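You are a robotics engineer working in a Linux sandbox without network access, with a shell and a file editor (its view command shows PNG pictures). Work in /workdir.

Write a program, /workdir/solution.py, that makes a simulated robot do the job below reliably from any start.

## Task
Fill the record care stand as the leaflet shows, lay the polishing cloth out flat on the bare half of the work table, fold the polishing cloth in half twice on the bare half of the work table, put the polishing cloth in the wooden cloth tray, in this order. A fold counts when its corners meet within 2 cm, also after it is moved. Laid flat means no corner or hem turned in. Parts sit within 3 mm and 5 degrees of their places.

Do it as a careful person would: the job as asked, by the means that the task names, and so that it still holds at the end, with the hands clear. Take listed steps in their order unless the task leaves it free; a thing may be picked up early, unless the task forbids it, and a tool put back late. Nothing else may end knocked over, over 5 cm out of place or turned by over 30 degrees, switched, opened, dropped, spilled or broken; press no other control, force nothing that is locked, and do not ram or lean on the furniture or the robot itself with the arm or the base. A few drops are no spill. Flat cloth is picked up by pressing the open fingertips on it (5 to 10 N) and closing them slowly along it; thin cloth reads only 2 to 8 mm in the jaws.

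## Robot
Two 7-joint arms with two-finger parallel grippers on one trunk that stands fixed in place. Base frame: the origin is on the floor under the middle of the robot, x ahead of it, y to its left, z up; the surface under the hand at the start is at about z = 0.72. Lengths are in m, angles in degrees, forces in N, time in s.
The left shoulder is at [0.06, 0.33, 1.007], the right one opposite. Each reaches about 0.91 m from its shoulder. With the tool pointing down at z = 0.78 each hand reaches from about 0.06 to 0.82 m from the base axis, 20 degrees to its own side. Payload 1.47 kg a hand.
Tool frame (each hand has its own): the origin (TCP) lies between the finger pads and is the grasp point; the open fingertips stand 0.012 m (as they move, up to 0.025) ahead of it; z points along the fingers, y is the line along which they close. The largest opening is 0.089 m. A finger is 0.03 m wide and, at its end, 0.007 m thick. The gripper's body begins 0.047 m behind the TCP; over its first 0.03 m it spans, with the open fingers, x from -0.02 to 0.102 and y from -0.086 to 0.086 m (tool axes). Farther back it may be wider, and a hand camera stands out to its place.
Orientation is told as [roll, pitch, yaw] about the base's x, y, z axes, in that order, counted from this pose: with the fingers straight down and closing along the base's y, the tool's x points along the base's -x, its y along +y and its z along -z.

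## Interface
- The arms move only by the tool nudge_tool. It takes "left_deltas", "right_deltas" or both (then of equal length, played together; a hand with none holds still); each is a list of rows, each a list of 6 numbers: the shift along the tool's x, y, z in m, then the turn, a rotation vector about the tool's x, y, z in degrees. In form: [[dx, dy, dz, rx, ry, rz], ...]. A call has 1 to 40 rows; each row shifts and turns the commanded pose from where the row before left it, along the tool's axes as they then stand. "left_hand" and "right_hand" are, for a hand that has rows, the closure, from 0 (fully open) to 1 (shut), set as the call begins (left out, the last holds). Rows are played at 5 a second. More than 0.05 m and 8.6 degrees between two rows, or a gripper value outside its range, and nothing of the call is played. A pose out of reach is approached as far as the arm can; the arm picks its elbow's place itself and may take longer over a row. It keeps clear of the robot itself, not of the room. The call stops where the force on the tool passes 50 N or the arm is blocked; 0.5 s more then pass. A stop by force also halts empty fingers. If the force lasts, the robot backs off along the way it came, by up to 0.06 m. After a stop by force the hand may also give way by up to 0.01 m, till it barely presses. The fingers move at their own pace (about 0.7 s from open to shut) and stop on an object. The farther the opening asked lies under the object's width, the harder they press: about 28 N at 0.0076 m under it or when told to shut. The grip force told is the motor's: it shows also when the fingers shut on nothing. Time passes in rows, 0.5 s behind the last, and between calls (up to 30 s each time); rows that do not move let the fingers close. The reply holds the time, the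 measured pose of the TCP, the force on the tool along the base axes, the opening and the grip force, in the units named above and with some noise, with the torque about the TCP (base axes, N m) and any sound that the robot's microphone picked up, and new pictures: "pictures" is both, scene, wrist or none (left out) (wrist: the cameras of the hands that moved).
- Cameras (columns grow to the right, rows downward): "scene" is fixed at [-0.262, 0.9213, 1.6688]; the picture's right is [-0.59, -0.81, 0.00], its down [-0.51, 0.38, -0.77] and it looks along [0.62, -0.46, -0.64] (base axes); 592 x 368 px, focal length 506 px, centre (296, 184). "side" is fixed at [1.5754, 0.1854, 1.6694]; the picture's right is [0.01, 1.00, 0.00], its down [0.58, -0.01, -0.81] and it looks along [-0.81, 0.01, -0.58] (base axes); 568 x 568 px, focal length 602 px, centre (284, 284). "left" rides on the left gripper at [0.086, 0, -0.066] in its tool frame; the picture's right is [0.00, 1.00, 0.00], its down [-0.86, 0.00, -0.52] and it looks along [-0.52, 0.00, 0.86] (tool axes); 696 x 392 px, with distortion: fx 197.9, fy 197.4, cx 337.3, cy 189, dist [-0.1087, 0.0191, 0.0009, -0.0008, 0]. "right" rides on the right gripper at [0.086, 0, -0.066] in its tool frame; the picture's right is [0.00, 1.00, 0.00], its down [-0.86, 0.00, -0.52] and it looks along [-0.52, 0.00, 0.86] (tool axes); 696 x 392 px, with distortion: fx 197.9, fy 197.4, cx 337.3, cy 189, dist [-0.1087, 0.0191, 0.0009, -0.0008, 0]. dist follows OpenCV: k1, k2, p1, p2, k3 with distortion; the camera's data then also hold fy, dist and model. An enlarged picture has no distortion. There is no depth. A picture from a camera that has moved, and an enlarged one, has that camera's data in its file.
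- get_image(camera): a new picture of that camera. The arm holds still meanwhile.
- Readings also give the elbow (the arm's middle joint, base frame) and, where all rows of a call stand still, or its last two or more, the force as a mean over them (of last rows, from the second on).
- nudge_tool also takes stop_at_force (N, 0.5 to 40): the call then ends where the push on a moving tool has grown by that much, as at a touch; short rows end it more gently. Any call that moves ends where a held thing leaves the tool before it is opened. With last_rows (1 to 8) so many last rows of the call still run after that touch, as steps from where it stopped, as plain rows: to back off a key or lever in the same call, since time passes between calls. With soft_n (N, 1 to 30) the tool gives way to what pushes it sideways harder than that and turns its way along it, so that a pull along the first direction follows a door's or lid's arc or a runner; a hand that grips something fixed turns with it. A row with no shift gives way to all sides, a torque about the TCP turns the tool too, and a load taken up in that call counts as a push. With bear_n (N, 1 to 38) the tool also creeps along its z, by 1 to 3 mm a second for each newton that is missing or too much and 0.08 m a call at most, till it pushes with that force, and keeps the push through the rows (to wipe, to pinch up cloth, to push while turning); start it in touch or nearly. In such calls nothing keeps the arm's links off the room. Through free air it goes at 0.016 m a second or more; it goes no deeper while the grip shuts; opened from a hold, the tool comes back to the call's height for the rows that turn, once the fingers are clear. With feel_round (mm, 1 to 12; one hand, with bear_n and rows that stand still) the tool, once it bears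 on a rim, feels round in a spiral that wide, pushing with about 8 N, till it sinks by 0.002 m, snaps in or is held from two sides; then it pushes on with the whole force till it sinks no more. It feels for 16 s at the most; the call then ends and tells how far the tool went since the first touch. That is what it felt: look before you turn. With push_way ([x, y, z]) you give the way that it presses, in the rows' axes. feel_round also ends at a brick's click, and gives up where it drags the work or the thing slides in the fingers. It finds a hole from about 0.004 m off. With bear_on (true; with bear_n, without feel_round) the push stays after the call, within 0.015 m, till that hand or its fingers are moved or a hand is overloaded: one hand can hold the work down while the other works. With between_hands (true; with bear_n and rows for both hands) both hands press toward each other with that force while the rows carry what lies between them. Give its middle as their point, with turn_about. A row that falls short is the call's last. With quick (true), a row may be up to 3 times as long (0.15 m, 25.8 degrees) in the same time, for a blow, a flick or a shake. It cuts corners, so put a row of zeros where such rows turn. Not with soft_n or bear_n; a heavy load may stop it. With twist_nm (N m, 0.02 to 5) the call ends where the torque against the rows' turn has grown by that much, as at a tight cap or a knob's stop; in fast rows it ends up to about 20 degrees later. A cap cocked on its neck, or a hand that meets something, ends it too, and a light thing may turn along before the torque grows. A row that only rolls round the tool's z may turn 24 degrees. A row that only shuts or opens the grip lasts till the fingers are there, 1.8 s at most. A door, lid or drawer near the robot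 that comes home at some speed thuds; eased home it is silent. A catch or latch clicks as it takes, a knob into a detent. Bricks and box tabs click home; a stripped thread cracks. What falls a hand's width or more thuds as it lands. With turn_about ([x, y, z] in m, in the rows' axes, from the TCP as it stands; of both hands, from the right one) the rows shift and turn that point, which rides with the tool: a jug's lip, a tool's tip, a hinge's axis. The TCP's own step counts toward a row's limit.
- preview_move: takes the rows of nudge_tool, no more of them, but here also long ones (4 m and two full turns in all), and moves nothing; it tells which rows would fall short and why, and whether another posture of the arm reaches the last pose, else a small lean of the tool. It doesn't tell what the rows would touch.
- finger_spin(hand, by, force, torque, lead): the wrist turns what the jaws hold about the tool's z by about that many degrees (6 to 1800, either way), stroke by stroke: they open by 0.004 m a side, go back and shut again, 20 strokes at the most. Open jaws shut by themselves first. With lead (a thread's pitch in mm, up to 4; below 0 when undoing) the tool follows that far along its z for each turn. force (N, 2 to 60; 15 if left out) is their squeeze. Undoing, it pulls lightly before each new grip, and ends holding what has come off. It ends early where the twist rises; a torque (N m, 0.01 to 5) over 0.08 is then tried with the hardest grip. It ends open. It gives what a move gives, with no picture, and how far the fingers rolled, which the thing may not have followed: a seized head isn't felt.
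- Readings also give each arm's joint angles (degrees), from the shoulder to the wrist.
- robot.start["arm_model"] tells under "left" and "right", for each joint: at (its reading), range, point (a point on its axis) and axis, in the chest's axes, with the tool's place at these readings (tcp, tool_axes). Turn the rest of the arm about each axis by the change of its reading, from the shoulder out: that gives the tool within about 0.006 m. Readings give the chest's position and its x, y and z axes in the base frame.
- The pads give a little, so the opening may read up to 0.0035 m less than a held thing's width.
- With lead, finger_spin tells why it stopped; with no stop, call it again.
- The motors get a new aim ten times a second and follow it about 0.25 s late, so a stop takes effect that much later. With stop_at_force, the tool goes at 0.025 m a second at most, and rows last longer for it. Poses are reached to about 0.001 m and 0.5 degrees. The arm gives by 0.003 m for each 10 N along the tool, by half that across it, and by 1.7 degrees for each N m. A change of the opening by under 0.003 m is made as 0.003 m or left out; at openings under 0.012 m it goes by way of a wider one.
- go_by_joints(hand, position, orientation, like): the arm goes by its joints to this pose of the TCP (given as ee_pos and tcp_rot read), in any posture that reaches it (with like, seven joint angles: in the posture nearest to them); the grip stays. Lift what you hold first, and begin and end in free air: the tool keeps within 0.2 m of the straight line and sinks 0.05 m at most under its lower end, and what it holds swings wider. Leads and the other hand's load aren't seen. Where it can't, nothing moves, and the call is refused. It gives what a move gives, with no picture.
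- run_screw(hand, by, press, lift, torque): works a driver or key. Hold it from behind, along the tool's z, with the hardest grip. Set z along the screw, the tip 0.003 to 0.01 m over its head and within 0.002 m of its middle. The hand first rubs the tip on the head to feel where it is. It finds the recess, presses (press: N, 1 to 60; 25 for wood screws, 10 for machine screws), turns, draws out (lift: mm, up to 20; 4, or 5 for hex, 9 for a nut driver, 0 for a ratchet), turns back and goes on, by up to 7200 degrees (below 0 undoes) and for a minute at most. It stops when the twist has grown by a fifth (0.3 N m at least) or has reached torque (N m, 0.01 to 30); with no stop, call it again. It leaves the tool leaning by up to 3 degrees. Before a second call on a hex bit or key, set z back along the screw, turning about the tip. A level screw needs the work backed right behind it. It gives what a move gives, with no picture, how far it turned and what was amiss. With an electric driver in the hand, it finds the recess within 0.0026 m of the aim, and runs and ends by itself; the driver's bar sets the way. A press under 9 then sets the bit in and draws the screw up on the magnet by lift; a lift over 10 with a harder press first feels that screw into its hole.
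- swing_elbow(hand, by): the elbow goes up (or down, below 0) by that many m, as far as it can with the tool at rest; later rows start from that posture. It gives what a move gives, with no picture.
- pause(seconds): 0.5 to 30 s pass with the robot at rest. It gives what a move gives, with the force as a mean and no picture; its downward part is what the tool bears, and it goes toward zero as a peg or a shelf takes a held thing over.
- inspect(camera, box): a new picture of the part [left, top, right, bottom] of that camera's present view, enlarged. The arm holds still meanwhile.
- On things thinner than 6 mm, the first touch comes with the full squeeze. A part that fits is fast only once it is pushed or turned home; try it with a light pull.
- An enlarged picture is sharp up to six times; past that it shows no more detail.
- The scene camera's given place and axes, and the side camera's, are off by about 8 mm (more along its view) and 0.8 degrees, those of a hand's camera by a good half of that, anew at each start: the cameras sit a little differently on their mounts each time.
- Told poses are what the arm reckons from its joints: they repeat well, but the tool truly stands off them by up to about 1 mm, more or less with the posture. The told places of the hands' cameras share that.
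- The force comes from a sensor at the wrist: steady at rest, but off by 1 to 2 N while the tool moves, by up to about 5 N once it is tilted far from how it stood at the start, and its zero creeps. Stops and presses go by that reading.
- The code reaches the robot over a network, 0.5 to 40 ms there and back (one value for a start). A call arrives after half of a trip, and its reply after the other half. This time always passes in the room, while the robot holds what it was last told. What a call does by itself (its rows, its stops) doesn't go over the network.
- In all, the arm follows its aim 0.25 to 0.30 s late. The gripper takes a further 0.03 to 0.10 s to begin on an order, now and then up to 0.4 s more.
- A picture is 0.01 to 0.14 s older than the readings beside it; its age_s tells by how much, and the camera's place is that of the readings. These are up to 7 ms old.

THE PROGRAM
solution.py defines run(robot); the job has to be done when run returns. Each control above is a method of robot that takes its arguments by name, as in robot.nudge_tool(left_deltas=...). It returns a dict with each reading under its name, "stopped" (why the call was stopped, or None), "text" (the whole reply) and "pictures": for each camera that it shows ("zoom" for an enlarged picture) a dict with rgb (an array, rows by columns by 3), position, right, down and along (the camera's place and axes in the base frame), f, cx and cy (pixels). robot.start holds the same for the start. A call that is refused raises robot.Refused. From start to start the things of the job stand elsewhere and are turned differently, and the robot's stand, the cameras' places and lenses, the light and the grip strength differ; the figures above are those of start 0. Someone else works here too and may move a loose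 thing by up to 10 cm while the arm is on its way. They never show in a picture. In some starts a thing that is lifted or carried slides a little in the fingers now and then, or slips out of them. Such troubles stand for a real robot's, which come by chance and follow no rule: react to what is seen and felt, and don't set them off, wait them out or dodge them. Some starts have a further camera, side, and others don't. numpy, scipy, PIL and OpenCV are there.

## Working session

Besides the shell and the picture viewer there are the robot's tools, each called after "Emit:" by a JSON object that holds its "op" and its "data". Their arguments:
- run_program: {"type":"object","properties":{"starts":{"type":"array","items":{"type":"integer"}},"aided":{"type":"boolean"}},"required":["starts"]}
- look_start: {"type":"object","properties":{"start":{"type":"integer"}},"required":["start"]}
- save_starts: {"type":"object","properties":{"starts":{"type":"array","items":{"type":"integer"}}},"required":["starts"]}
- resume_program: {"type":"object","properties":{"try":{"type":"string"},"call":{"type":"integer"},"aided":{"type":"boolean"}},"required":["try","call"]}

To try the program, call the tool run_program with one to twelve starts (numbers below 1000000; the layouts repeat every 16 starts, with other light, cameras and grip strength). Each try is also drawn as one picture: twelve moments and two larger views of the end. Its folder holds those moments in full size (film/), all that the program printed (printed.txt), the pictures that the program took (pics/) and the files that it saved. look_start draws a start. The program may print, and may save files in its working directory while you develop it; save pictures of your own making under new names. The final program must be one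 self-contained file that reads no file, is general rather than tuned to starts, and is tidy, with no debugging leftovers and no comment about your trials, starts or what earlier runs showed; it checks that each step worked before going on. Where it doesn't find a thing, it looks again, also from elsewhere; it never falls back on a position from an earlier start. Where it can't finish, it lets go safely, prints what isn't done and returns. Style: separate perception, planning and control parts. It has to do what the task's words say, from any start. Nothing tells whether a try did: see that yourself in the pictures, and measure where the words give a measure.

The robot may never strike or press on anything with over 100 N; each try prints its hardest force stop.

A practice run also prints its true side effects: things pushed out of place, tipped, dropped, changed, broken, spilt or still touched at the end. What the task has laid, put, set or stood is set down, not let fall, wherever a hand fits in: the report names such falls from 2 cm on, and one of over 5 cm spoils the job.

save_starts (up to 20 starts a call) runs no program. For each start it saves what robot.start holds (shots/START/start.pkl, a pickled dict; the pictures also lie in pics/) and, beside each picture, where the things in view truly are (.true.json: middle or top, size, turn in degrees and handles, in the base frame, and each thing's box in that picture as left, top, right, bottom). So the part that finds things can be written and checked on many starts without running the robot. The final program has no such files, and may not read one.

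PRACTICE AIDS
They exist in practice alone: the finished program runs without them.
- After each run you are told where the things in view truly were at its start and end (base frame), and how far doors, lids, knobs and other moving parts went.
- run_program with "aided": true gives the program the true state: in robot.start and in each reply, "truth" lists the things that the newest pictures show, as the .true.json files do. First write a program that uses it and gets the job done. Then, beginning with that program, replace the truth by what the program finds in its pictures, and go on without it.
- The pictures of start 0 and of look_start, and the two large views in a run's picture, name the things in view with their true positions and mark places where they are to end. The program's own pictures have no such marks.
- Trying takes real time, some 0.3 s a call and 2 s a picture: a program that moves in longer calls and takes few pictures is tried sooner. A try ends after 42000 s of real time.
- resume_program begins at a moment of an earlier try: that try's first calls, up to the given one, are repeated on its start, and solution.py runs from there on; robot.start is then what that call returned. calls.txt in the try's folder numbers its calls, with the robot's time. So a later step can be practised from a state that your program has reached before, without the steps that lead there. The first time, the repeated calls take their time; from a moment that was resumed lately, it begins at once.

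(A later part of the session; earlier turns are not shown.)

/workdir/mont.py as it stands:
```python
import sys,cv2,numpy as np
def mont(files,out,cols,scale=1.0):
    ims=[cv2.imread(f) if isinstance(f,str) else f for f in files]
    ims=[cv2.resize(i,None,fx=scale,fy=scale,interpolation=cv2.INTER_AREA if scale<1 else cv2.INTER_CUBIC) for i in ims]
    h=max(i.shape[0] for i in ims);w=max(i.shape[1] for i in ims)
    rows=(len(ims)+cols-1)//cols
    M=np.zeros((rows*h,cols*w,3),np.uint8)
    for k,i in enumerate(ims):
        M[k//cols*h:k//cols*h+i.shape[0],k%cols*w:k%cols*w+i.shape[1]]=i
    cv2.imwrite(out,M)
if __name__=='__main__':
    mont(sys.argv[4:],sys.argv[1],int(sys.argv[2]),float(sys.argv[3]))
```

Emit:
{"op": "run_program", "data": {"starts": [12]}}

```text
start 12: the program ran to its end; ended at 1 s after 11 calls; force stops 0; side effects: none; picture: runs/002_start12/film.png
truly, at the start (base frame, m): record wash bottle middle [0.63, 0.515, 0.8], turned -90.0 degrees; stylus fluid vial middle [0.55, 0.335, 0.78], turned -90.0 degrees; record weight middle [0.625, 0.43, 0.766], turned -90.0 degrees; single adaptor middle [0.548, 0.396, 0.754], turned -90.0 degrees; velvet record brush middle [0.547, 0.496, 0.763], turned -86.0 degrees; bubble level middle [0.62, 0.345, 0.757], turned -90.0 degrees; polishing cloth middle [0.654, 0.135, 0.742], its own corners [[0.674, 0.113, 0.721], [0.736, 0.068, 0.725], [0.65, 0.174, 0.721], [0.548, 0.156, 0.721]], 21% lying open; bare half of the work table top [0.75, 0.36, 0.72], turned -90.0 degrees; tray top [0.619, -0.259, 0.725], turned -96.0 degrees; cream care board middle [0.665, 0.43, 0.734], turned -90.0 degrees; wooden cloth tray middle [0.619, -0.259, 0.731], turned -96.0 degrees
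truly, at the end (base frame, m): record wash bottle middle [0.63, 0.515, 0.8], turned -90.0 degrees; stylus fluid vial middle [0.55, 0.335, 0.78], turned -90.0 degrees; record weight middle [0.625, 0.43, 0.766], turned -90.0 degrees; single adaptor middle [0.548, 0.396, 0.754], turned -90.0 degrees; velvet record brush middle [0.547, 0.496, 0.763], turned -86.0 degrees; bubble level middle [0.62, 0.345, 0.757], turned -90.0 degrees; polishing cloth middle [0.654, 0.135, 0.742], its own corners [[0.674, 0.113, 0.721], [0.736, 0.068, 0.725], [0.65, 0.174, 0.721], [0.548, 0.156, 0.721]], 21% lying open; bare half of the work table top [0.75, 0.36, 0.72], turned -90.0 degrees; tray top [0.619, -0.259, 0.725], turned -96.0 degrees; cream care board middle [0.665, 0.43, 0.734], turned -90.0 degrees; wooden cloth tray middle [0.619, -0.259, 0.731], turned -96.0 degrees
 3)}
{'position': array([0.3397, 0.3438, 1.1272]), 'right': array([4.0e-04, 1.0e+00, 1.5e-03]), 'down': array([ 0.8557, -0.0011,  0.5173]), 'along': array([ 0.5173,  0.0011, -0.8557]), 'f': 173.0, 'cx': 339.0, 'cy': 187.2, 'age_s': 0.087, 'rgb': (390, 696, 3)}
{'position': array([0.3397, 0.3438, 1.1272]), 'right': array([4.0e-04, 1.0e+00, 1.5e-03]), 'down': array([ 0.8557, -0.0011,  0.5173]), 'along': array([ 0.5173,  0.0011, -0.8557]), 'f': 1526.2, 'cx': 326.8, 'cy': 304.1, 'age_s': 0.097, 'rgb': (390, 696, 3)}
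{'stopped': None, 'text': 'left hand would fall short: row 2 (row 2: the arm is stretched; short by 0.174 m and 0.0 degrees; no clear posture reaches the last pose from here)', 'left hand would fall short': 'row 2 (row 2: the arm is stretched; short by 0.174 m and 0.0 degrees; no clear posture reaches the last pose from here)', 'pictures': {}}
{'stopped': None, 'text': "time: 0.9\nleft_ee_pos: [0.4255, 0.3446, 1.0519]\nleft_tcp_rot: [0.0, 0.0, 0.0]\nleft_wrist_force: [0.1, 0.1, 0.1]\nleft_wrist_torque: [-0.01, 0.01, 0.0]\nleft_finger_gap: 0.0887\nleft_grip_force: 0.0\nleft_joint angles: [61.4, -37.3, -47.4, 123.3, -26.7, 84.6, -156.8]\nleft_elbow: [0.022, 0.48, 1.2619]\nright_ee_pos: [0.4617, 0.0266, 1.03]\nright_tcp_rot: [0.0, 0.0, 0.1]\nright_wrist_force: [0.0, 0.0, 0.0]\nright_wrist_torque: [0.01, 0.0, 0.0]\nright_finger_gap: 0.0887\nright_grip_force: 0.0\nright_joint angles: [33.2, 11.7, 9.4, 92.3, -2.0, 76.1, -137.1]\nright_elbow: [0.1468, -0.2619, 1.2831]\nleft joints allow a turn about the tool's z of: [60.0, -360.0]\nchest position: [-0.0002, -0.0001, 1.007]\nchest axes: [[1.0, 0.0, 0.0], [0.0, 1.0, 0.0], [0.0, 0.0, 1.0]]", 'time': 0.9, 'left_ee_pos': [0.4255, 0.3446, 1.0519], 'left_tcp_rot': [0.0, 0.0, 0.0], 'left_wrist_force': [0.1, 0.1, 0.1], 'left_wrist_torque': [-0.01, 0.01, 0.0], 'left_finger_gap': 0.0887, 'left_grip_force': 0.0, 'left_joint angles': [61.4, -37.3, -47.4, 123.3, -26.7, 84.6, -156.8], 'left_elbow': [0.022, 0.48, 1.2619], 'right_ee_pos': [0.4617, 0.0266, 1.03], 'right_tcp_rot': [0.0, 0.0, 0.1], 'right_wrist_force': [0.0, 0.0, 0.0], 'right_wrist_torque': [0.01, 0.0, 0.0], 'right_finger_gap': 0.0887, 'right_grip_force': 0.0, 'right_joint angles': [33.2, 11.7, 9.4, 92.3, -2.0, 76.1, -137.1], 'right_elbow': [0.1468, -0.2619, 1.2831], "left joints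 allow a turn about the tool's z of": [60.0, -360.0], 'chest position': [-0.0002, -0.0001, 1.007], 'chest axes': [[1.0, 0.0, 0.0], [0.0, 1.0, 0.0], [0.0, 0.0, 1.0]], 'pictures': {}}
```

```bash
cd /workdir; ls -R runs | head -60; cat runs/002_start12/calls.txt; head -c 3000 runs/002_start12/printed.txt
```

```text
runs:
002_start12

runs/002_start12:
calls.txt
film
film.png
pics
printed.txt
solution.py

runs/002_start12/film:
00_0s.png
01_0s.png
02_0s.png
03_0s.png
04_0s.png
05_0s.png
06_1s.png
07_1s.png
08_1s.png
09_1s.png
10_1s.png
11_1s.png

runs/002_start12/pics:
000_left.json
000_left.png
000_right.json
000_right.png
000_scene.json
000_scene.png
000_side.json
000_side.png
001_zoom.json
001_zoom.png
002_zoom.json
002_zoom.png
003_zoom.json
003_zoom.png
004_zoom.json
004_zoom.png
005_zoom.json
005_zoom.png
006_zoom.json
006_zoom.png
007_zoom.json
007_zoom.png
008_zoom.json
008_zoom.png
009_zoom.json
009_zoom.png
1 0.1 s inspect
2 0.1 s inspect
3 0.1 s inspect
4 0.1 s inspect
5 0.1 s inspect
6 0.1 s inspect
7 0.1 s inspect
8 0.1 s inspect
9 0.1 s inspect
10 0.1 s preview_move
11 0.9 s nudge_tool
['Refused', 'start']
{'position': array([0.2489, 0.7328, 1.512 ]), 'right': array([-0.8204, -0.5718,  0.    ]), 'down': array([-0.4302,  0.6173, -0.6587]), 'along': array([ 0.3766, -0.5404, -0.7524]), 'f': 683.4, 'cx': 435.7, 'cy': 256.1, 'age_s': 0.095, 'rgb': (368, 592, 3)}
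{'position': array([0.2489, 0.7328, 1.512 ]), 'right': array([-0.8204, -0.5718,  0.    ]), 'down': array([-0.4302,  0.6173, -0.6587]), 'along': array([ 0.3766, -0.5404, -0.7524]), 'f': 1314.3, 'cx': 837.9, 'cy': 435.9, 'age_s': 0.105, 'rgb': (368, 592, 3)}
{'position': array([0.2489, 0.7328, 1.512 ]), 'right': array([-0.8204, -0.5718,  0.    ]), 'down': array([-0.4302,  0.6173, -0.6587]), 'along': array([ 0.3766, -0.5404, -0.7524]), 'f': 1314.3, 'cx': 695.1, 'cy': 478.4, 'age_s': 0.082, 'rgb': (368, 592, 3)}
{'position': array([0.2489, 0.7328, 1.512 ]), 'right': array([-0.8204, -0.5718,  0.    ]), 'down': array([-0.4302,  0.6173, -0.6587]), 'along': array([ 0.3766, -0.5404, -0.7524]), 'f': 1314.3, 'cx': 837.9, 'cy': 209.5, 'age_s': 0.092, 'rgb': (368, 592, 3)}
{'position': array([0.2489, 0.7328, 1.512 ]), 'right': array([-0.8204, -0.5718,  0.    ]), 'down': array([-0.4302,  0.6173, -0.6587]), 'along': array([ 0.3766, -0.5404, -0.7524]), 'f': 1314.3, 'cx': 610.2, 'cy': 294.4, 'age_s': 0.102, 'rgb': (368, 592, 3)}
{'position': array([0.2489, 0.7328, 1.512 ]), 'right': array([-0.8204, -0.5718,  0.    ]), 'down': array([-0.4302,  0.6173, -0.6587]), 'along': array([ 0.3766, -0.5404, -0.7524]), 'f': 949.2, 'cx': 543.4, 'cy': -2.0, 'age_s': 0.102, 'rgb': (368, 592, 3)}
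dict_keys(['stopped', 'text', '2.04 times; it has an f, cx and cy of its own', 'pictures'])
2.04 times; it has an f, cx and cy of its own
{'position': array([0.3397, 0.3438, 1.1272]), 'right': array([4.0e-04, 1.0e+00, 1.5e-03]), 'down': array([ 0.8557, -0.0011,  0.5173]), 'along': array([ 0.5173,  0.0011, -0.8557]), 'f': 359.3, 'cx': 321.4, 'cy': 172.5, 'age_s': 0.1, 'rgb': (390, 696, 3)}
{'position': array([0.3397, 0.3438, 1.1272]), 'right': array([4.0e-04, 1.0e+00, 1.5e-03]), 'down': array([ 0.8557, -0.0011,  0.5173]), 'along': array([ 0.5173,  0.0011, -0.8557]), 'f': 173.0, 'cx': 339.0, 'cy': 187.2, 'age_s': 0.087, 'rgb': (390, 696, 3)}
{'position': array([0.3397, 0.3438, 1.1272]), 'right': array([4.0e-04, 1.0e+00, 1.5e-03]), 'down': array([ 0.8557, -0.0011,  0.5173]), 'along': array([ 0.5173,  0.0011, -0.8557]), 'f': 1526.2, 'cx': 326.8, 'cy': 304.1, 'age_s': 0.097, 'rgb': (390, 696, 3)}
{'stopped': None, 'text': 'left hand would fall short: row
```

```bash
cd /workdir; python3 mont.py v/a.png 2 1.4 runs/002_start12/pics/00{2,3,4,5,6,7}_zoom.png
```

```text
(no output)
```

View /workdir/v/a.png

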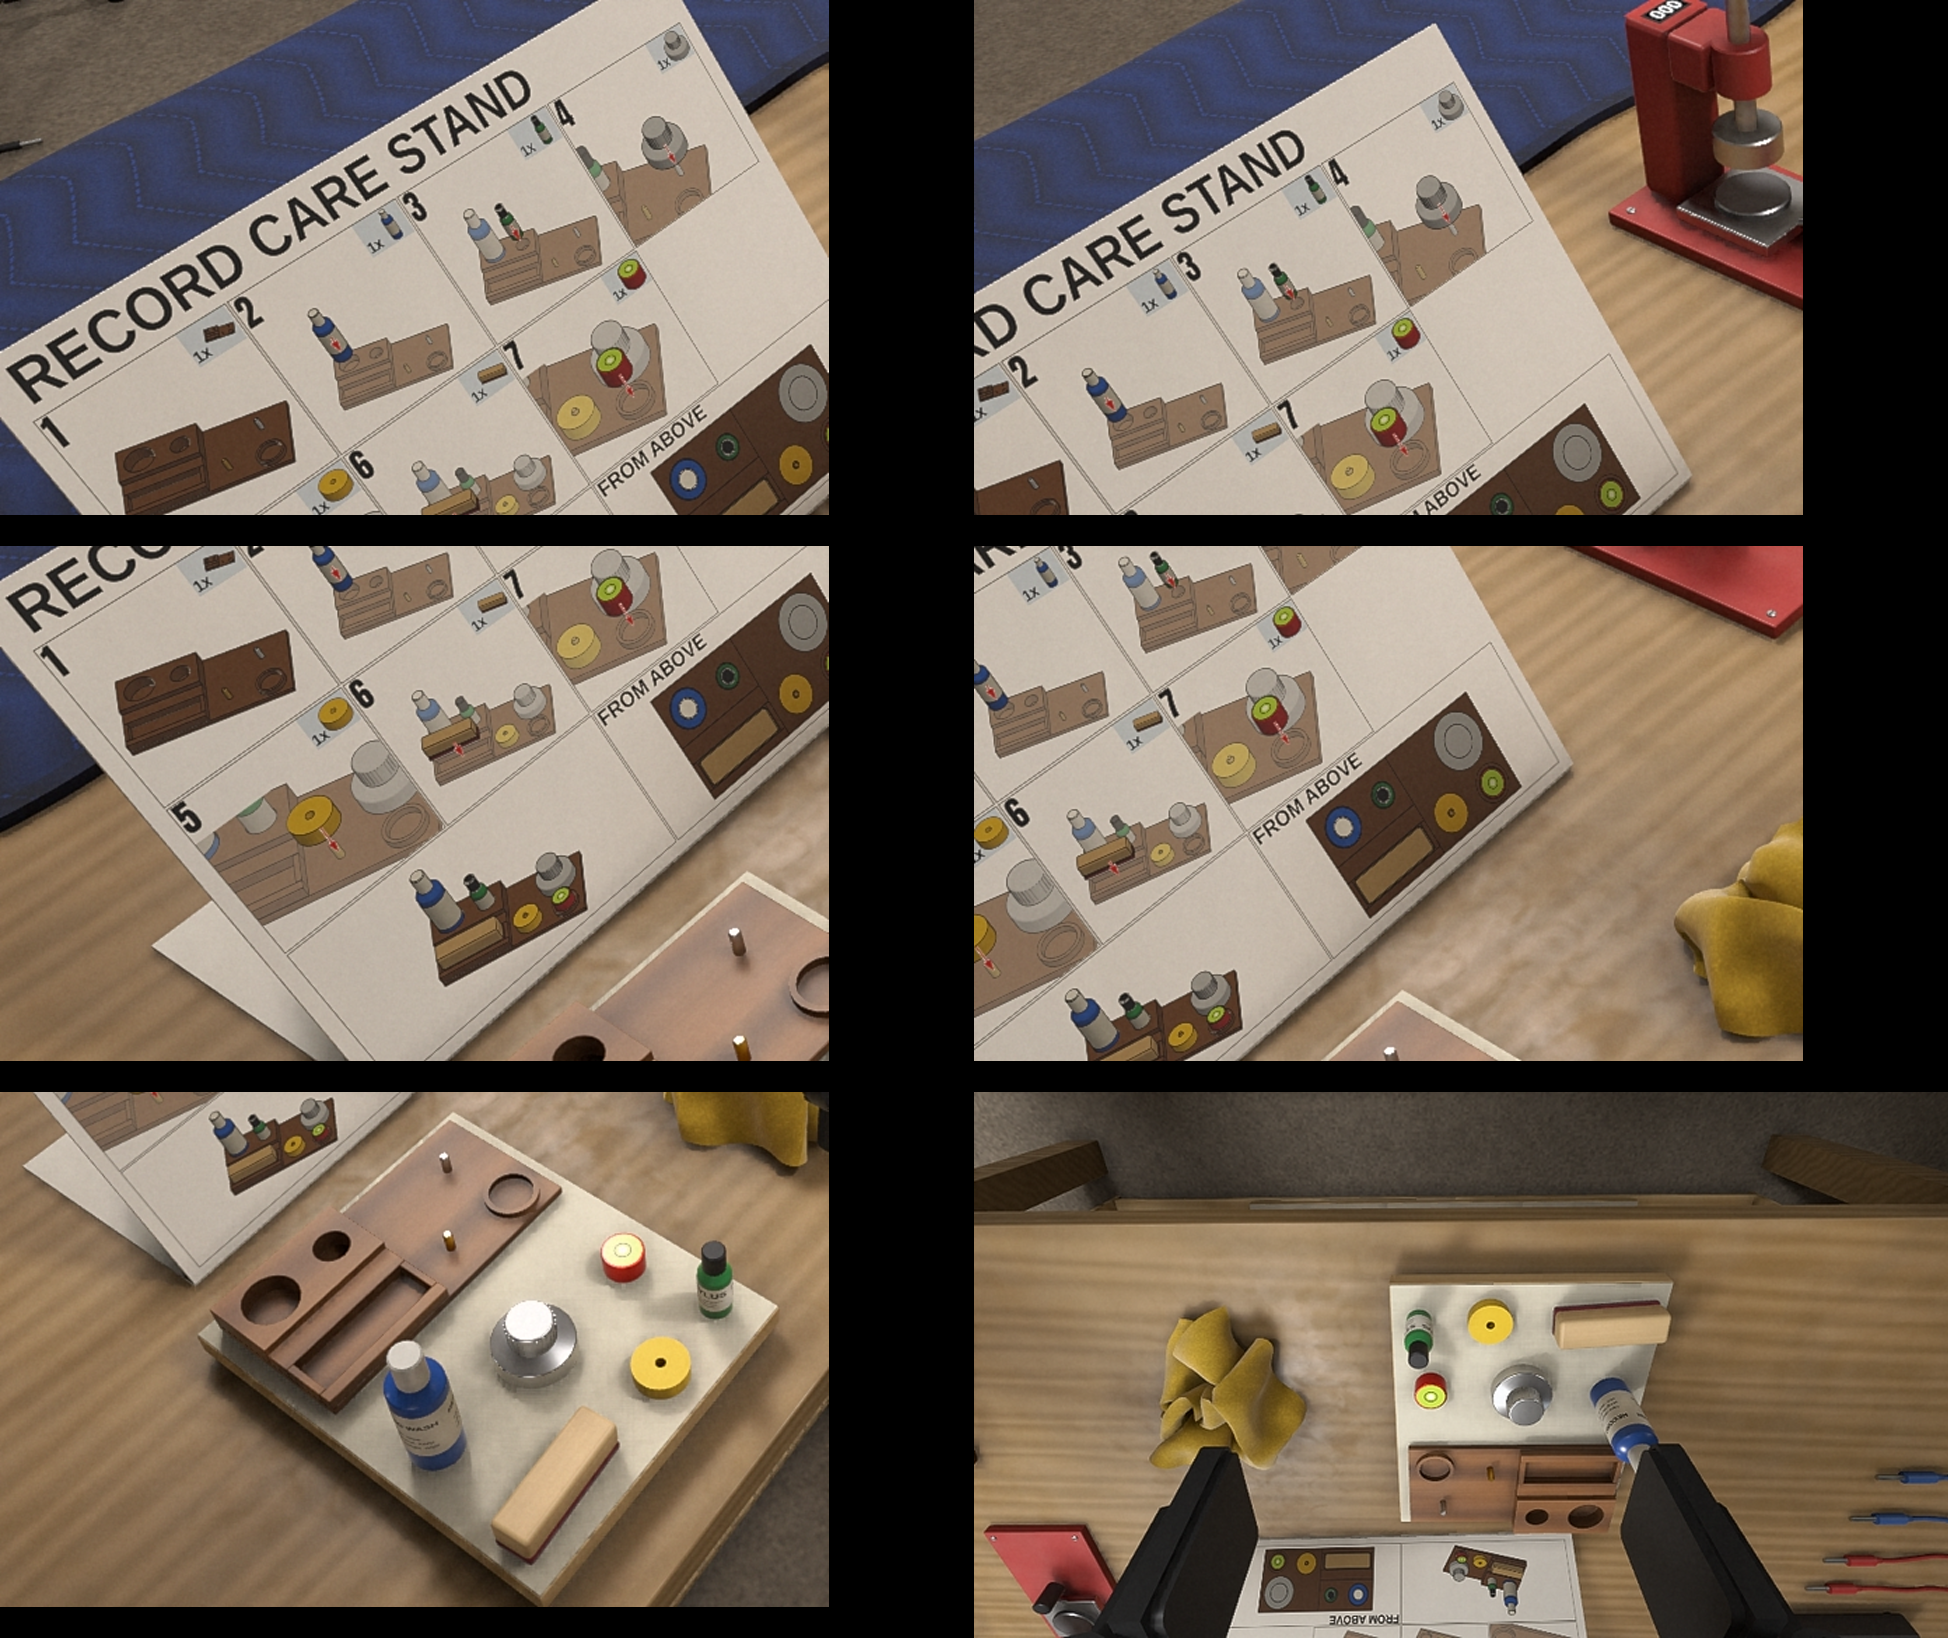

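```bash
cd /workdir
cat > dev.py <<'E'
import numpy as np, cv2, time, pickle
from scipy.spatial.transform import Rotation as Rot
R0=np.diag([-1.,1,-1])
def rot(rpy): return Rot.from_euler('xyz',rpy,degrees=True).as_matrix()@R0
def rpy(R): return Rot.from_matrix(R@R0).as_euler('xyz',degrees=True)
np.set_printoptions(precision=4,suppress=True,linewidth=160)
class Rig:
    def __init__(s,robot):
        s.robot=robot; s.st=dict(robot.start); s.t0=time.time()
    def upd(s,r):
        s.st.update({k:v for k,v in r.items() if k!='pictures'}); s.last=r
        if r.get('stopped'): print('  STOP',r['stopped'])
        return r
    def pos(s,h): return np.array(s.st[h+'_ee_pos'])
    def R(s,h): return rot(s.st[h+'_tcp_rot'])
    def gap(s,h): return s.st[h+'_finger_gap']
    def F(s,h): return np.array(s.st[h+'_wrist_force'])
    def show(s,tag=''):
        print(tag,'t=%.1f real=%.0f'%(s.st['time'],time.time()-s.t0),*[f"{h[0]}:{s.pos(h)} {s.st[h+'_tcp_rot']} gap {s.gap(h)} g {s.st[h+'_grip_force']} F{s.F(h)}" for h in('left','right')])
    def rows(s,paths,step=0.04,turn=8):
        # paths: {hand:[(p,R),...]} same number of waypoints
        cur={h:(s.pos(h),s.R(h)) for h in paths}; out={h:[] for h in paths}
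        n=len(next(iter(paths.values())))
        for k in range(n):
            m=1; tg={}
            for h in paths:
                p,R=paths[h][k][:2]; p=np.array(p,float); R=cur[h][1] if R is None else R
                rv=Rot.from_matrix(cur[h][1].T@R).as_rotvec(degrees=True); tg[h]=(p,R,rv)
                m=max(m,int(np.ceil(np.linalg.norm(p-cur[h][0])/step)),int(np.ceil(np.linalg.norm(rv)/turn)))
            for h in paths:
                p,R,rv=tg[h]; Rc=cur[h][1]; d=(p-cur[h][0])/m
                for i in range(m):
                    out[h].append([*(Rc.T@d),*(rv/m)]); Rc=Rc@Rot.from_rotvec(rv/m,degrees=True).as_matrix()
                cur[h]=(p,R)
        return {h:[[float(x) for x in r] for r in v] for h,v in out.items()}
    def move(s,paths,step=0.04,turn=8,grip=None,**kw):
        rows=s.rows(paths,step,turn); n=len(next(iter(rows.values())))
        for i in range(0,n,40):
            a={h+'_deltas':v[i:i+40] for h,v in rows.items()}
            if grip and i==0: a.update({h+'_hand':g for h,g in grip.items()})
            r=s.upd(s.robot.nudge_tool(**a,**kw))
            if r['stopped']: break
        return r
    def go(s,h,p,R=None,grip=None,**kw):
        return s.move({h:[(p,R)]},grip=None if grip is None else {h:grip},**kw)
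    def grip(s,h,c,n=1,**kw):
        hs=[h] if isinstance(h,str) else h
        a={}
        for h in hs: a[h+'_deltas']=[[0]*6]*n; a[h+'_hand']=c
        return s.upd(s.robot.nudge_tool(**a,**kw))
    def pic(s,c):
        r=s.upd(s.robot.get_image(camera=c)); return r['pictures'][c]
    def zoom(s,c,box):
        r=s.upd(s.robot.inspect(camera=c,box=[int(b) for b in box])); return r['pictures']['zoom']
    def truth(s,name):
        t=s.st['truth']; t=t['things'] if isinstance(t,dict) else t
        for x in t:
            if x['name']==name: return x
def clos(gap): return float(np.clip(1-gap/0.089,0,1))
E
cat > solution.py <<'E'
import sys; sys.path.insert(0,'/workdir')
from dev import *
def run(robot):
    g=Rig(robot); print(type(g.st['truth']))
    c=g.truth('polishing cloth'); print(c)
    cc=np.array(c['centre'])
    g.go('left',[0.40,0.55,1.0],rot([0,0,0])); g.show()
    g.go('right',[cc[0]+0.04,cc[1],0.92],rot([0,-20,0])); g.show(); g.pic('right')
    k=np.array(c['own_corners'][3])
    g.go('right',[k[0]+0.02,k[1]-0.005,0.80],rot([0,0,0]),grip=clos(0.04)); g.show();g.pic('right')
    r=g.go('right',[k[0]+0.02,k[1]-0.005,0.72],rot([0,0,0]),stop_at_force=4,step=0.01); g.show('touch');print(r['text']);g.pic('right')
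    r=g.grip('right',clos(0.04),n=3,bear_n=7); g.show('bear')
    for gap in (0.03,0.02,0.01,0):
        r=g.grip('right',clos(gap),n=2,bear_n=7); g.show('close')
    g.pic('right')
    p=g.pos('right')
    g.go('right',p+[0,0,0.1],step=0.02); g.show(); g.pic('right'); g.pic('side')
    g.go('right',[cc[0],cc[1]-0.05,1.18],step=0.03); g.show(); g.pic('right'); g.pic('side');g.pic('scene')
    print(g.truth('polishing cloth'))
    g.upd(robot.pause(seconds=3)); g.show(); g.pic('side');print(g.truth('polishing cloth'))
E
```

```text
(no output)
```

Emit:
{"op": "run_program", "data": {"starts": [9], "aided": true}}

```text
start 9: the program ran to its end; ended at 27 s after 22 calls; force stops 0; side effects: rc cloth is still touched; picture: runs/003_start9/film.png
truly, at the start (base frame, m): record wash bottle middle [0.53, 0.465, 0.8], turned -90.0 degrees; stylus fluid vial middle [0.45, 0.285, 0.78], turned -90.0 degrees; record weight middle [0.525, 0.38, 0.766], turned -90.0 degrees; single adaptor middle [0.448, 0.346, 0.754], turned -90.0 degrees; velvet record brush middle [0.447, 0.446, 0.763], turned -86.0 degrees; bubble level middle [0.52, 0.295, 0.757], turned -90.0 degrees; polishing cloth middle [0.554, 0.084, 0.742], its own corners [[0.574, 0.063, 0.721], [0.636, 0.018, 0.725], [0.55, 0.124, 0.721], [0.448, 0.106, 0.721]], 21% lying open; bare half of the work table top [0.65, 0.31, 0.72], turned -90.0 degrees; tray top [0.507, -0.275, 0.725], turned -88.0 degrees; cream care board middle [0.565, 0.38, 0.734], turned -90.0 degrees; record care stand middle [0.65, 0.38, 0.76], turned -90.0 degrees
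truly, at the end (base frame, m): record wash bottle middle [0.53, 0.465, 0.8], turned -90.0 degrees; stylus fluid vial middle [0.45, 0.285, 0.78], turned -90.0 degrees; record weight middle [0.525, 0.38, 0.766], turned -90.0 degrees; single adaptor middle [0.448, 0.346, 0.754], turned -90.0 degrees; velvet record brush middle [0.447, 0.446, 0.763], turned -86.0 degrees; bubble level middle [0.52, 0.295, 0.757], turned -90.0 degrees; polishing cloth middle [0.585, 0.038, 1.009], its own corners [[0.548, 0.08, 0.922], [0.573, -0.008, 0.829], [0.561, 0.077, 0.941], [0.523, 0.045, 1.104]], 12% lying open; bare half of the work table top [0.65, 0.31, 0.72], turned -90.0 degrees; tray top [0.507, -0.275, 0.725], turned -88.0 degrees; cream care board middle [0.565, 0.38, 0.734], turned -90.0 degrees; record care stand middle [0.65, 0.38, 0.76], turned -90.0 degrees
truly, parts that move: badge press plunger slides from 0 (shut) to 31 (open) mm: -0 at the start, -0 to -0 on the way, -0 at the end
0.01, -0.07, 0.01]
right_finger_gap: 0.0398
right_grip_force: 0.7
right_joint angles: [39.1, 40.9, 8.6, 97.3, -8.1, 42.3, -128.5]
right_elbow: [0.2341, -0.1781, 1.1939]
right joints allow a turn about the tool's z of: [340.0, -70.0]
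chest position: [0.0002, 0.0001, 1.0069]
chest axes: [[1.0, 0.0, 0.0], [0.0, 1.0, 0.0], [0.0, 0.0, 1.0]]
stopped in row 7 (right hand): the force on the tool changed by as much as was asked; the commanded pose now lies on the row's line, as far along as the tool got
bear t=9.7 real=31 l:[0.3997 0.5494 1.0002] [0.0, 0.0, 0.0] gap 0.0889 g 0.0 F[ 0.3  0.3 -0.2] r:[0.4687 0.102  0.746 ] [0.1, -0.1, 0.2] gap 0.0402 g 1.6 F[-1.3 -1.5  7.1]
close t=11.1 real=37 l:[0.3997 0.5494 1.0001] [0.0, 0.0, 0.0] gap 0.0889 g 0.1 F[ 0.3  0.3 -0.2] r:[0.4694 0.1011 0.747 ] [-0.1, -0.2, 0.0] gap 0.0281 g 1.1 F[ 0.6 -1.4  6.7]
close t=12.2 real=44 l:[0.3997 0.5494 1.0002] [0.0, 0.0, 0.0] gap 0.0889 g 0.1 F[ 0.2  0.5 -0.1] r:[0.4694 0.1015 0.7472] [0.1, -0.2, 0.0] gap 0.0183 g 1.2 F[-0.7 -1.7  8.2]
close t=13.4 real=50 l:[0.3997 0.5494 1.0001] [0.0, 0.0, 0.0] gap 0.0889 g 0.1 F[ 0.1  0.3 -0.3] r:[0.4692 0.1019 0.747 ] [0.3, -0.3, 0.0] gap 0.0097 g 1.1 F[ 0.5 -1.3  6.4]
close t=19.2 real=92 l:[0.3997 0.5494 1.0001] [0.0, 0.0, 0.0] gap 0.0889 g 0.1 F[ 0.3  0.5 -0.2] r:[0.4691 0.1024 0.7467] [0.3, -0.2, -0.1] gap 0.0023 g 10.5 F[0.5 0.4 6. ]
 t=20.8 real=103 l:[0.3998 0.5494 1.0001] [0.0, 0.0, 0.0] gap 0.0889 g 0.0 F[ 0.3  0.5 -0.1] r:[0.4683 0.1008 0.8416] [0.2, 0.0, -0.1] gap 0.0023 g 9.7 F[-0.8  0.  -0.6]
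 t=23.7 real=121 l:[0.3998 0.5495 1.0001] [0.0, 0.0, 0.0] gap 0.0889 g 0.1 F[ 0.   0.3 -0.4] r:[0.5417 0.0445 1.13  ] [0.3, 0.0, -0.1] gap 0.0023 g 10.0 F[-0.1 -0.1 -0.2]
{'name': 'polishing cloth', 'centre': [0.585, 0.039, 1.009], 'corners': [[0.653, 0.054, 0.935], [0.618, 0.093, 0.951], [0.52, 0.047, 1.064], [0.605, -0.031, 0.872]], 'top_z': 1.139, 'own_corners': [[0.549, 0.081, 0.922], [0.571, -0.007, 0.828], [0.561, 0.08, 0.941], [0.523, 0.045, 1.104]], 'lies_open': 0.12}
 t=27.4 real=139 l:[0.3998 0.5495 1.0001] [0.0, 0.0, 0.0] gap 0.0889 g 0.0 F[ 0.   0.3 -0.3] r:[0.5416 0.0445 1.13  ] [0.2, 0.0, -0.1] gap 0.0023 g 10.4 F[-0.2 -0.4 -0.2]
{'name': 'polishing cloth', 'centre': [0.585, 0.038, 1.009], 'corners': [[0.652, 0.052, 0.935], [0.618, 0.091, 0.951], [0.52, 0.046, 1.064], [0.606, -0.034, 0.873]], 'top_z': 1.139, 'own_corners': [[0.548, 0.08, 0.922], [0.573, -0.008, 0.829], [0.561, 0.077, 0.941], [0.523, 0.045, 1.104]], 'lies_open': 0.12}
```

```bash
cd /workdir; grep -v '^\(left_\|right_\|chest\)' runs/003_start9/printed.txt | head -12; ls runs/003_start9/pics/*.png; python3 mont.py v/a.png 3 0.9 runs/003_start9/pics/00[1-9]_*.png runs/003_start9/pics/01*_*.png
```

```text
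<class 'list'>
{'name': 'polishing cloth', 'centre': [0.554, 0.084, 0.742], 'corners': [[0.636, 0.018, 0.725], [0.634, 0.126, 0.728], [0.478, 0.145, 0.735], [0.455, 0.067, 0.732]], 'top_z': 0.793, 'own_corners': [[0.574, 0.063, 0.721], [0.636, 0.018, 0.725], [0.55, 0.124, 0.721], [0.448, 0.106, 0.721]], 'lies_open': 0.21}
 t=1.4 real=2 l:[0.3995 0.5497 1.    ] [-0.1, 0.0, -0.1] gap 0.0889 g 0.0 F[0.3 0.1 0.2] r:[ 0.3907 -0.0287  1.0849] [0.0, 0.0, -0.1] gap 0.0889 g 0.0 F[-0.1  0.1  0.2]
 t=3.6 real=6 l:[0.3997 0.5494 1.0001] [0.1, 0.0, 0.0] gap 0.0889 g 0.1 F[ 0.3  0.4 -0.3] r:[0.5941 0.085  0.9205] [-0.3, -19.7, 0.0] gap 0.0889 g 0.1 F[0.3 0.  0.6]
 t=5.4 real=11 l:[0.3997 0.5495 1.0001] [0.0, 0.0, 0.0] gap 0.0889 g 0.0 F[ 0.2  0.4 -0.3] r:[0.4681 0.1004 0.7985] [0.1, -0.4, 0.2] gap 0.0398 g 0.0 F[0.1 0.  0.3]
  STOP stopped in row 7 (right hand): the force on the tool changed by as much as was asked; the commanded pose now lies on the row's line, as far along as the tool got
touch t=8.4 real=25 l:[0.3998 0.5494 1.0001] [0.0, 0.0, 0.0] gap 0.0889 g 0.0 F[ 0.1  0.3 -0.4] r:[0.4682 0.1012 0.7465] [0.1, 0.0, 0.2] gap 0.0398 g 0.7 F[ 0.1 -0.4  1.7]
time: 8.4
right joints allow a turn about the tool's z of: [340.0, -70.0]
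stopped in row 7 (right hand): the force on the tool changed by as much as was asked; the commanded pose now lies on the row's line, as far along as the tool got
bear t=9.7 real=31 l:[0.3997 0.5494 1.0002] [0.0, 0.0, 0.0] gap 0.0889 g 0.0 F[ 0.3  0.3 -0.2] r:[0.4687 0.102  0.746 ] [0.1, -0.1, 0.2] gap 0.0402 g 1.6 F[-1.3 -1.5  7.1]
close t=11.1 real=37 l:[0.3997 0.5494 1.0001] [0.0, 0.0, 0.0] gap 0.0889 g 0.1 F[ 0.3  0.3 -0.2] r:[0.4694 0.1011 0.747 ] [-0.1, -0.2, 0.0] gap 0.0281 g 1.1 F[ 0.6 -1.4  6.7]
runs/003_start9/pics/000_left.png
runs/003_start9/pics/000_right.png
runs/003_start9/pics/000_scene.png
runs/003_start9/pics/000_side.png
runs/003_start9/pics/003_right.png
runs/003_start9/pics/006_right.png
runs/003_start9/pics/008_right.png
runs/003_start9/pics/016_right.png
runs/003_start9/pics/018_right.png
runs/003_start9/pics/019_side.png
runs/003_start9/pics/021_right.png
runs/003_start9/pics/022_side.png
runs/003_start9/pics/023_scene.png
runs/003_start9/pics/025_side.png
```

View /workdir/v/a.png

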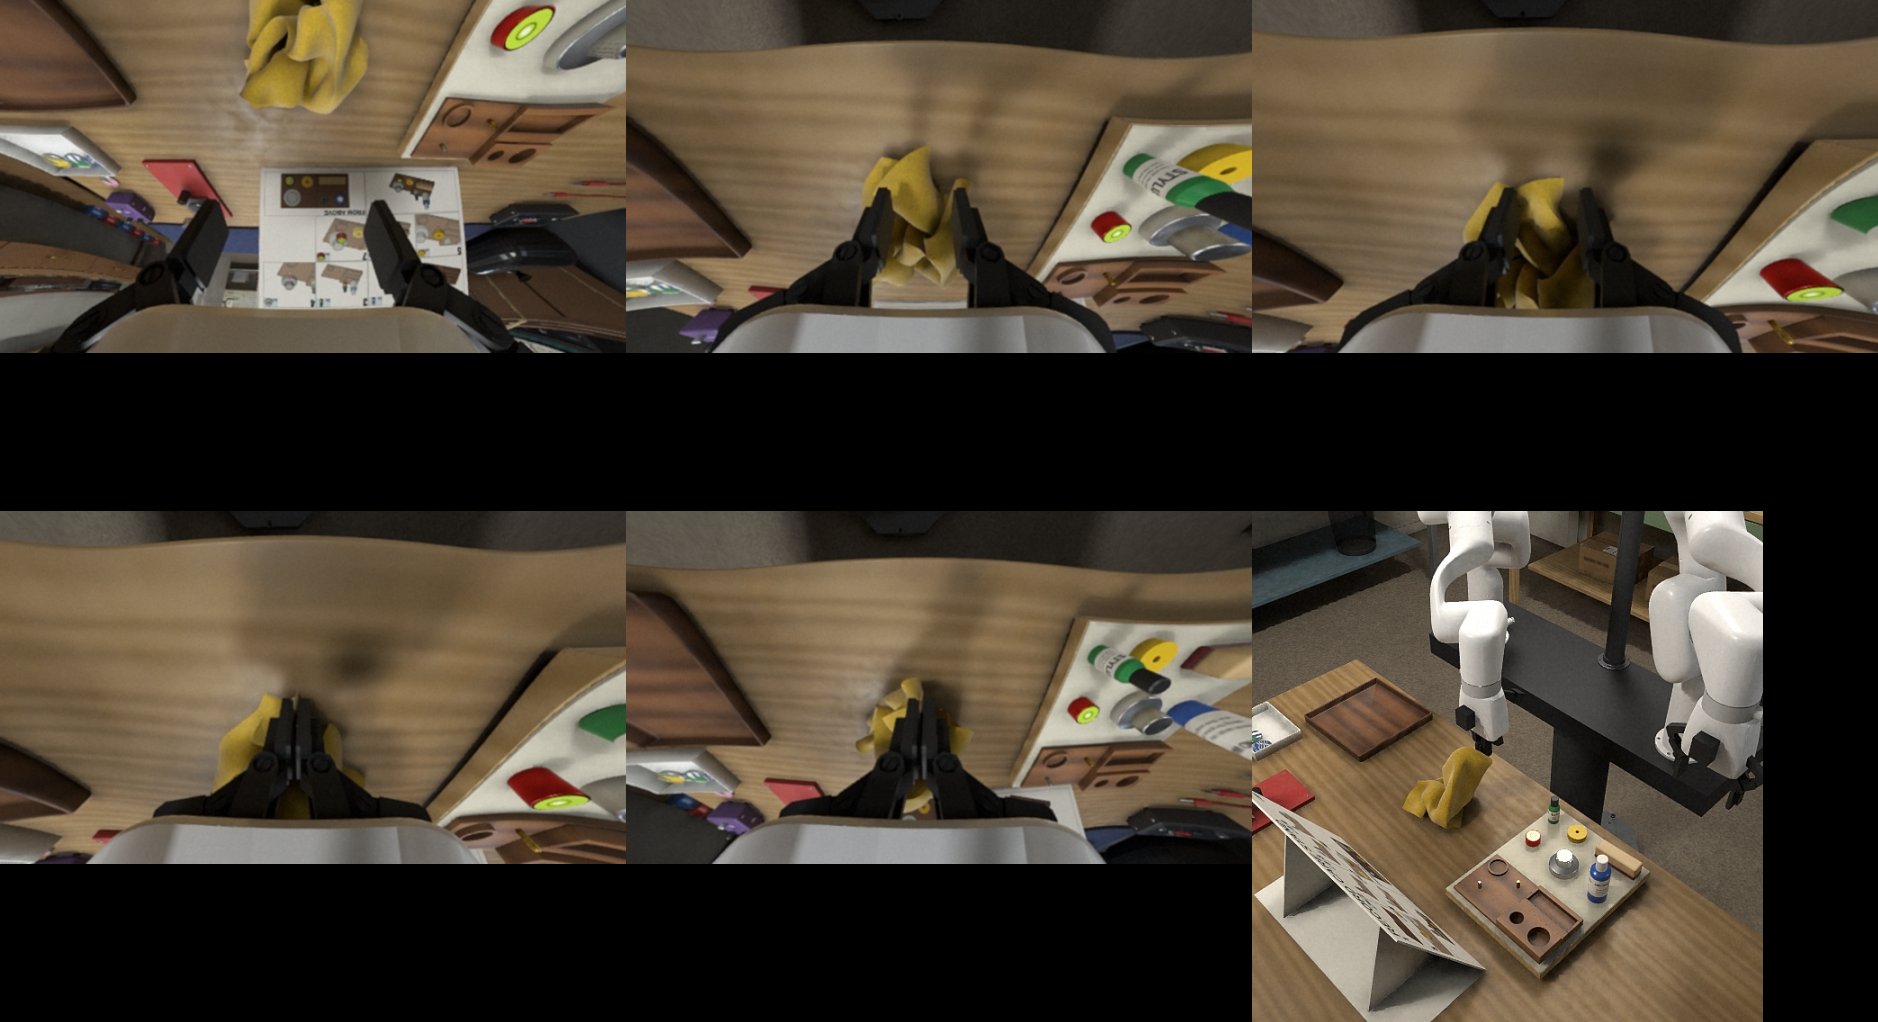

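```bash
cd /workdir; python3 mont.py v/a.png 3 1 runs/003_start9/pics/02[1-3]_*.png
```

```text
(no output)
```

View /workdir/v/a.png

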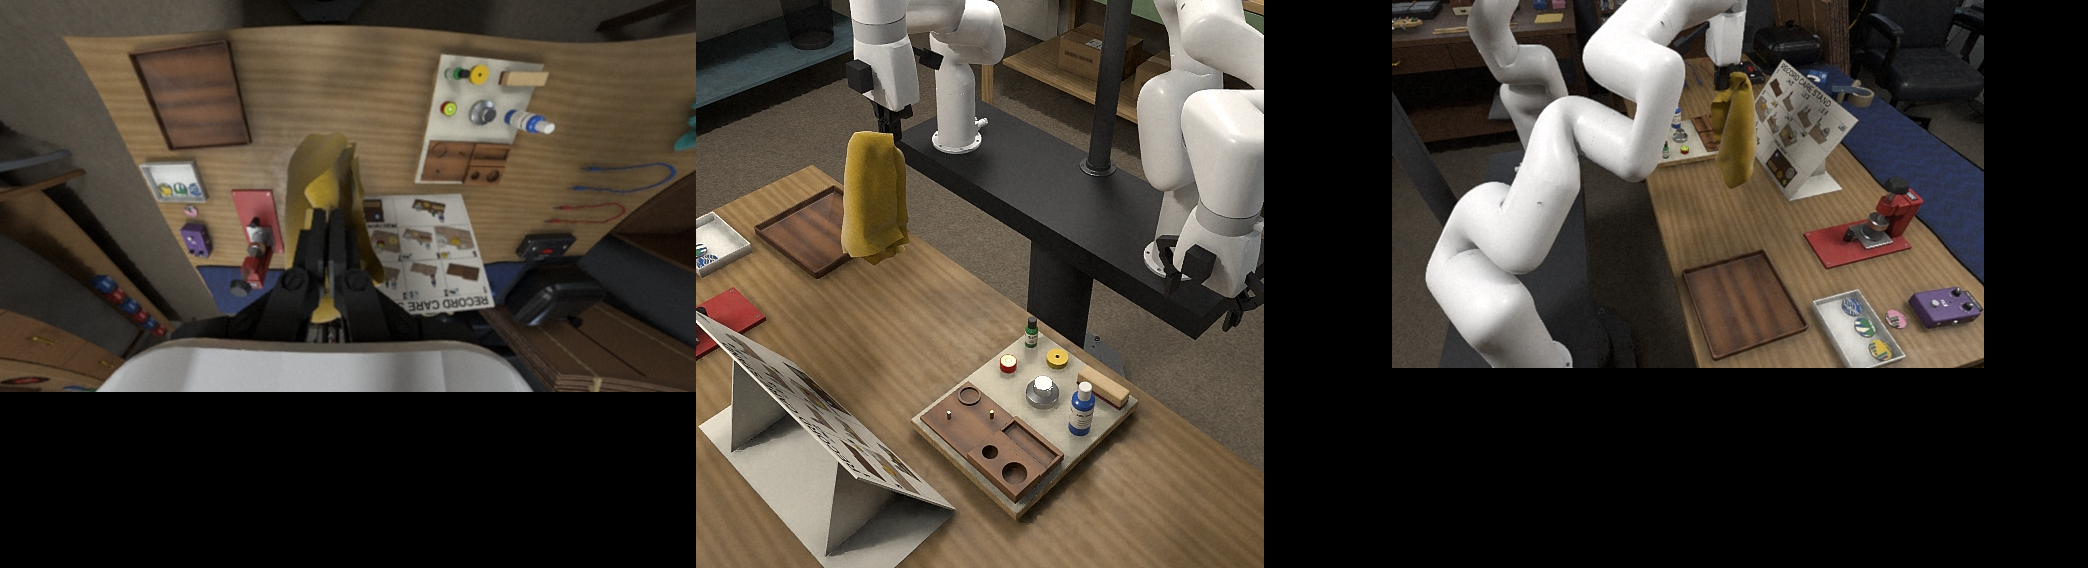

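```bash
cd /workdir; cat >> dev.py <<'E'
SH={'left':np.array([0.06,0.33,1.007]),'right':np.array([0.06,-0.33,1.007])}
def reach(h,p,R):
    z=R[:,2]; v=np.array(p)-0.247*z-SH[h]; a=v@z; r=np.linalg.norm(v-a*z)
    return np.hypot(a,r-0.076)
def leaned(h,p,R,lim=0.635):
    d=np.array(p)-SH[h]; d[2]=0; d/=np.linalg.norm(d); ax=np.cross([0,0,-1.],d)
    for a in range(0,75):
        Q=Rot.from_rotvec(ax*a,degrees=True).as_matrix()@R
        if reach(h,p,Q)<lim: break
    return Q
def overhead(g,h,c,height=0.30,yaw=0):
    R=rot([0,15,yaw]); cam=np.array([c[0],c[1],0.72+height])
    for back in np.arange(0,0.3,0.01):
        pitch=31-np.degrees(np.arctan2(back+0.04,height)); R=rot([0,min(pitch,15),yaw])
        p=cam-Rot.from_euler('z',yaw,degrees=True).apply([back,0,0])-R@np.array([0.086,0,-0.066])
        if reach(h,p,R)<0.635: break
    g.go(h,p,R)
def corners(g):
    c=g.truth('polishing cloth'); k=np.array(c['own_corners'])
    print('  corners',k.tolist(),'open',c['lies_open'],'top',c['top_z'],'edges',np.linalg.norm(k-np.roll(k,1,0),axis=1)); return k
def pinch(g,tg,gap=0.035,bear=7,z0=0.775):
    hs=list(tg)
    g.move({h:[([*tg[h][0][:2],max(z0,0.82)],tg[h][1]),([*tg[h][0][:2],z0],tg[h][1])] for h in hs},grip={h:clos(gap) for h in hs})
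    g.move({h:[([*tg[h][0][:2],0.748],tg[h][1])] for h in hs},step=0.015)
    g.grip(hs,clos(gap),n=2,bear_n=bear); g.show('bear')
    g.grip(hs,1.0,n=2,bear_n=bear); g.show('shut')
E
cat > solution.py <<'E'
import sys; sys.path.insert(0,'/workdir')
from dev import *
def run(robot):
    g=Rig(robot); g.show()
    pts=[[0.52,0.18,1.06],[0.52,0.18,1.01],[0.52,0.12,0.93],[0.52,0.02,0.84],[0.52,-0.09,0.765]]
    g.move({'right':[(p,leaned('right',p,rot([0,0,0]))) for p in pts]},step=0.035); g.show(); g.pic('side'); corners(g)
    g.grip('right',clos(0.05),n=2)
    g.go('right',g.pos('right')+[0,0,0.1])
    overhead(g,'right',[0.53,0.05]); g.show(); g.pic('right'); corners(g); g.zoom('right',[200,60,480,280])
E
tail -3 runs/003_start9/calls.txt
```

```text
20 23.9 s get_image
21 27.4 s pause
22 27.4 s get_image
```

Emit:
{"op": "resume_program", "data": {"try": "003_start9", "call": 22, "aided": true}}

```text
start 9: the program ran to its end; ended at 37 s after 7 calls; force stops 0; side effects: none; picture: runs/004_start9/film.png
truly, at the start (base frame, m): record wash bottle middle [0.53, 0.465, 0.8], turned -90.0 degrees; stylus fluid vial middle [0.45, 0.285, 0.78], turned -90.0 degrees; record weight middle [0.525, 0.38, 0.766], turned -90.0 degrees; single adaptor middle [0.448, 0.346, 0.754], turned -90.0 degrees; velvet record brush middle [0.447, 0.446, 0.763], turned -86.0 degrees; bubble level middle [0.52, 0.295, 0.757], turned -90.0 degrees; polishing cloth middle [0.554, 0.084, 0.742], its own corners [[0.574, 0.063, 0.721], [0.636, 0.018, 0.725], [0.55, 0.124, 0.721], [0.448, 0.106, 0.721]], 21% lying open; bare half of the work table top [0.65, 0.31, 0.72], turned -90.0 degrees; tray top [0.507, -0.275, 0.725], turned -88.0 degrees; cream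 care board middle [0.565, 0.38, 0.734], turned -90.0 degrees; record care stand middle [0.65, 0.38, 0.76], turned -90.0 degrees
truly, at the end (base frame, m): record wash bottle middle [0.53, 0.465, 0.8], turned -90.0 degrees; stylus fluid vial middle [0.45, 0.285, 0.78], turned -90.0 degrees; record weight middle [0.525, 0.38, 0.766], turned -90.0 degrees; single adaptor middle [0.448, 0.346, 0.754], turned -90.0 degrees; velvet record brush middle [0.447, 0.446, 0.763], turned -86.0 degrees; bubble level middle [0.52, 0.295, 0.757], turned -90.0 degrees; polishing cloth middle [0.561, -0.011, 0.733], its own corners [[0.515, 0.088, 0.748], [0.53, 0.099, 0.721], [0.559, 0.082, 0.729], [0.514, -0.07, 0.739]], 26% lying open; bare half of the work table top [0.65, 0.31, 0.72], turned -90.0 degrees; tray top [0.507, -0.275, 0.725], turned -88.0 degrees; cream care board middle [0.565, 0.38, 0.734], turned -90.0 degrees; leaflet middle [0.866, 0.215, 0.853], turned -89.0 degrees; record care stand middle [0.65, 0.38, 0.76], turned -90.0 degrees; wooden cloth tray middle [0.507, -0.275, 0.731], turned -88.0 degrees; badge press plunger middle [0.92, -0.19, 0.857], slid to -0.0 (shut 0.0, open 0.031)
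truly, parts that move: badge press plunger slides from 0 (shut) to 31 (open) mm: -0 at the start, -0 to -0 on the way, -0 at the end; badge die slide slides from 0 (shut) to 100 (open) mm: 0 at the start, 0 to 0 on the way, 0 at the end
 t=27.4 real=0 l:[0.3998 0.5495 1.0001] [0.0, 0.0, 0.0] gap 0.0889 g 0.0 F[ 0.3  0.3 -0.4] r:[0.5417 0.0445 1.1298] [0.2, 0.0, -0.1] gap 0.0023 g 10.1 F[ 0.  -0.3 -0.1]
 t=31.8 real=38 l:[0.3999 0.5492 1.0001] [0.0, 0.0, 0.0] gap 0.0889 g 0.0 F[ 0.   0.4 -0.2] r:[ 0.5204 -0.091   0.7654] [-0.1, 0.0, 0.1] gap 0.0023 g 9.7 F[ 0.2 -0.2  0.3]
  corners [[0.515, 0.087, 0.749], [0.529, 0.099, 0.722], [0.558, 0.083, 0.73], [0.502, -0.09, 0.739]] open 0.25 top 0.776 edges [0.1778 0.0327 0.0341 0.1821]
 t=37.1 real=54 l:[0.3997 0.5497 1.0001] [0.0, 0.0, 0.0] gap 0.0889 g 0.1 F[-0.1  0.1  0. ] r:[0.5563 0.0502 0.9337] [-0.2, 15.1, 0.0] gap 0.0503 g 0.0 F[-0.4 -0.3  0. ]
  corners [[0.515, 0.088, 0.748], [0.53, 0.099, 0.721], [0.559, 0.082, 0.729], [0.514, -0.07, 0.739]] open 0.26 top 0.781 edges [0.1583 0.0328 0.0346 0.1588]
```

```bash
cd /workdir; ls runs/004_start9/pics/; cat runs/004_start9/calls.txt | tail -8; python3 mont.py v/a.png 3 1 runs/004_start9/pics/0[2-9]*_*.png
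```

```text
027_side.json
027_side.png
029_side.json
029_side.png
034_right.json
034_right.png
035_zoom.json
035_zoom.png
22 27.4 s get_image
23 31.8 s nudge_tool
24 31.8 s get_image
25 33.4 s nudge_tool
26 34.6 s nudge_tool
27 37.1 s nudge_tool
28 37.1 s get_image
29 37.2 s inspect
```

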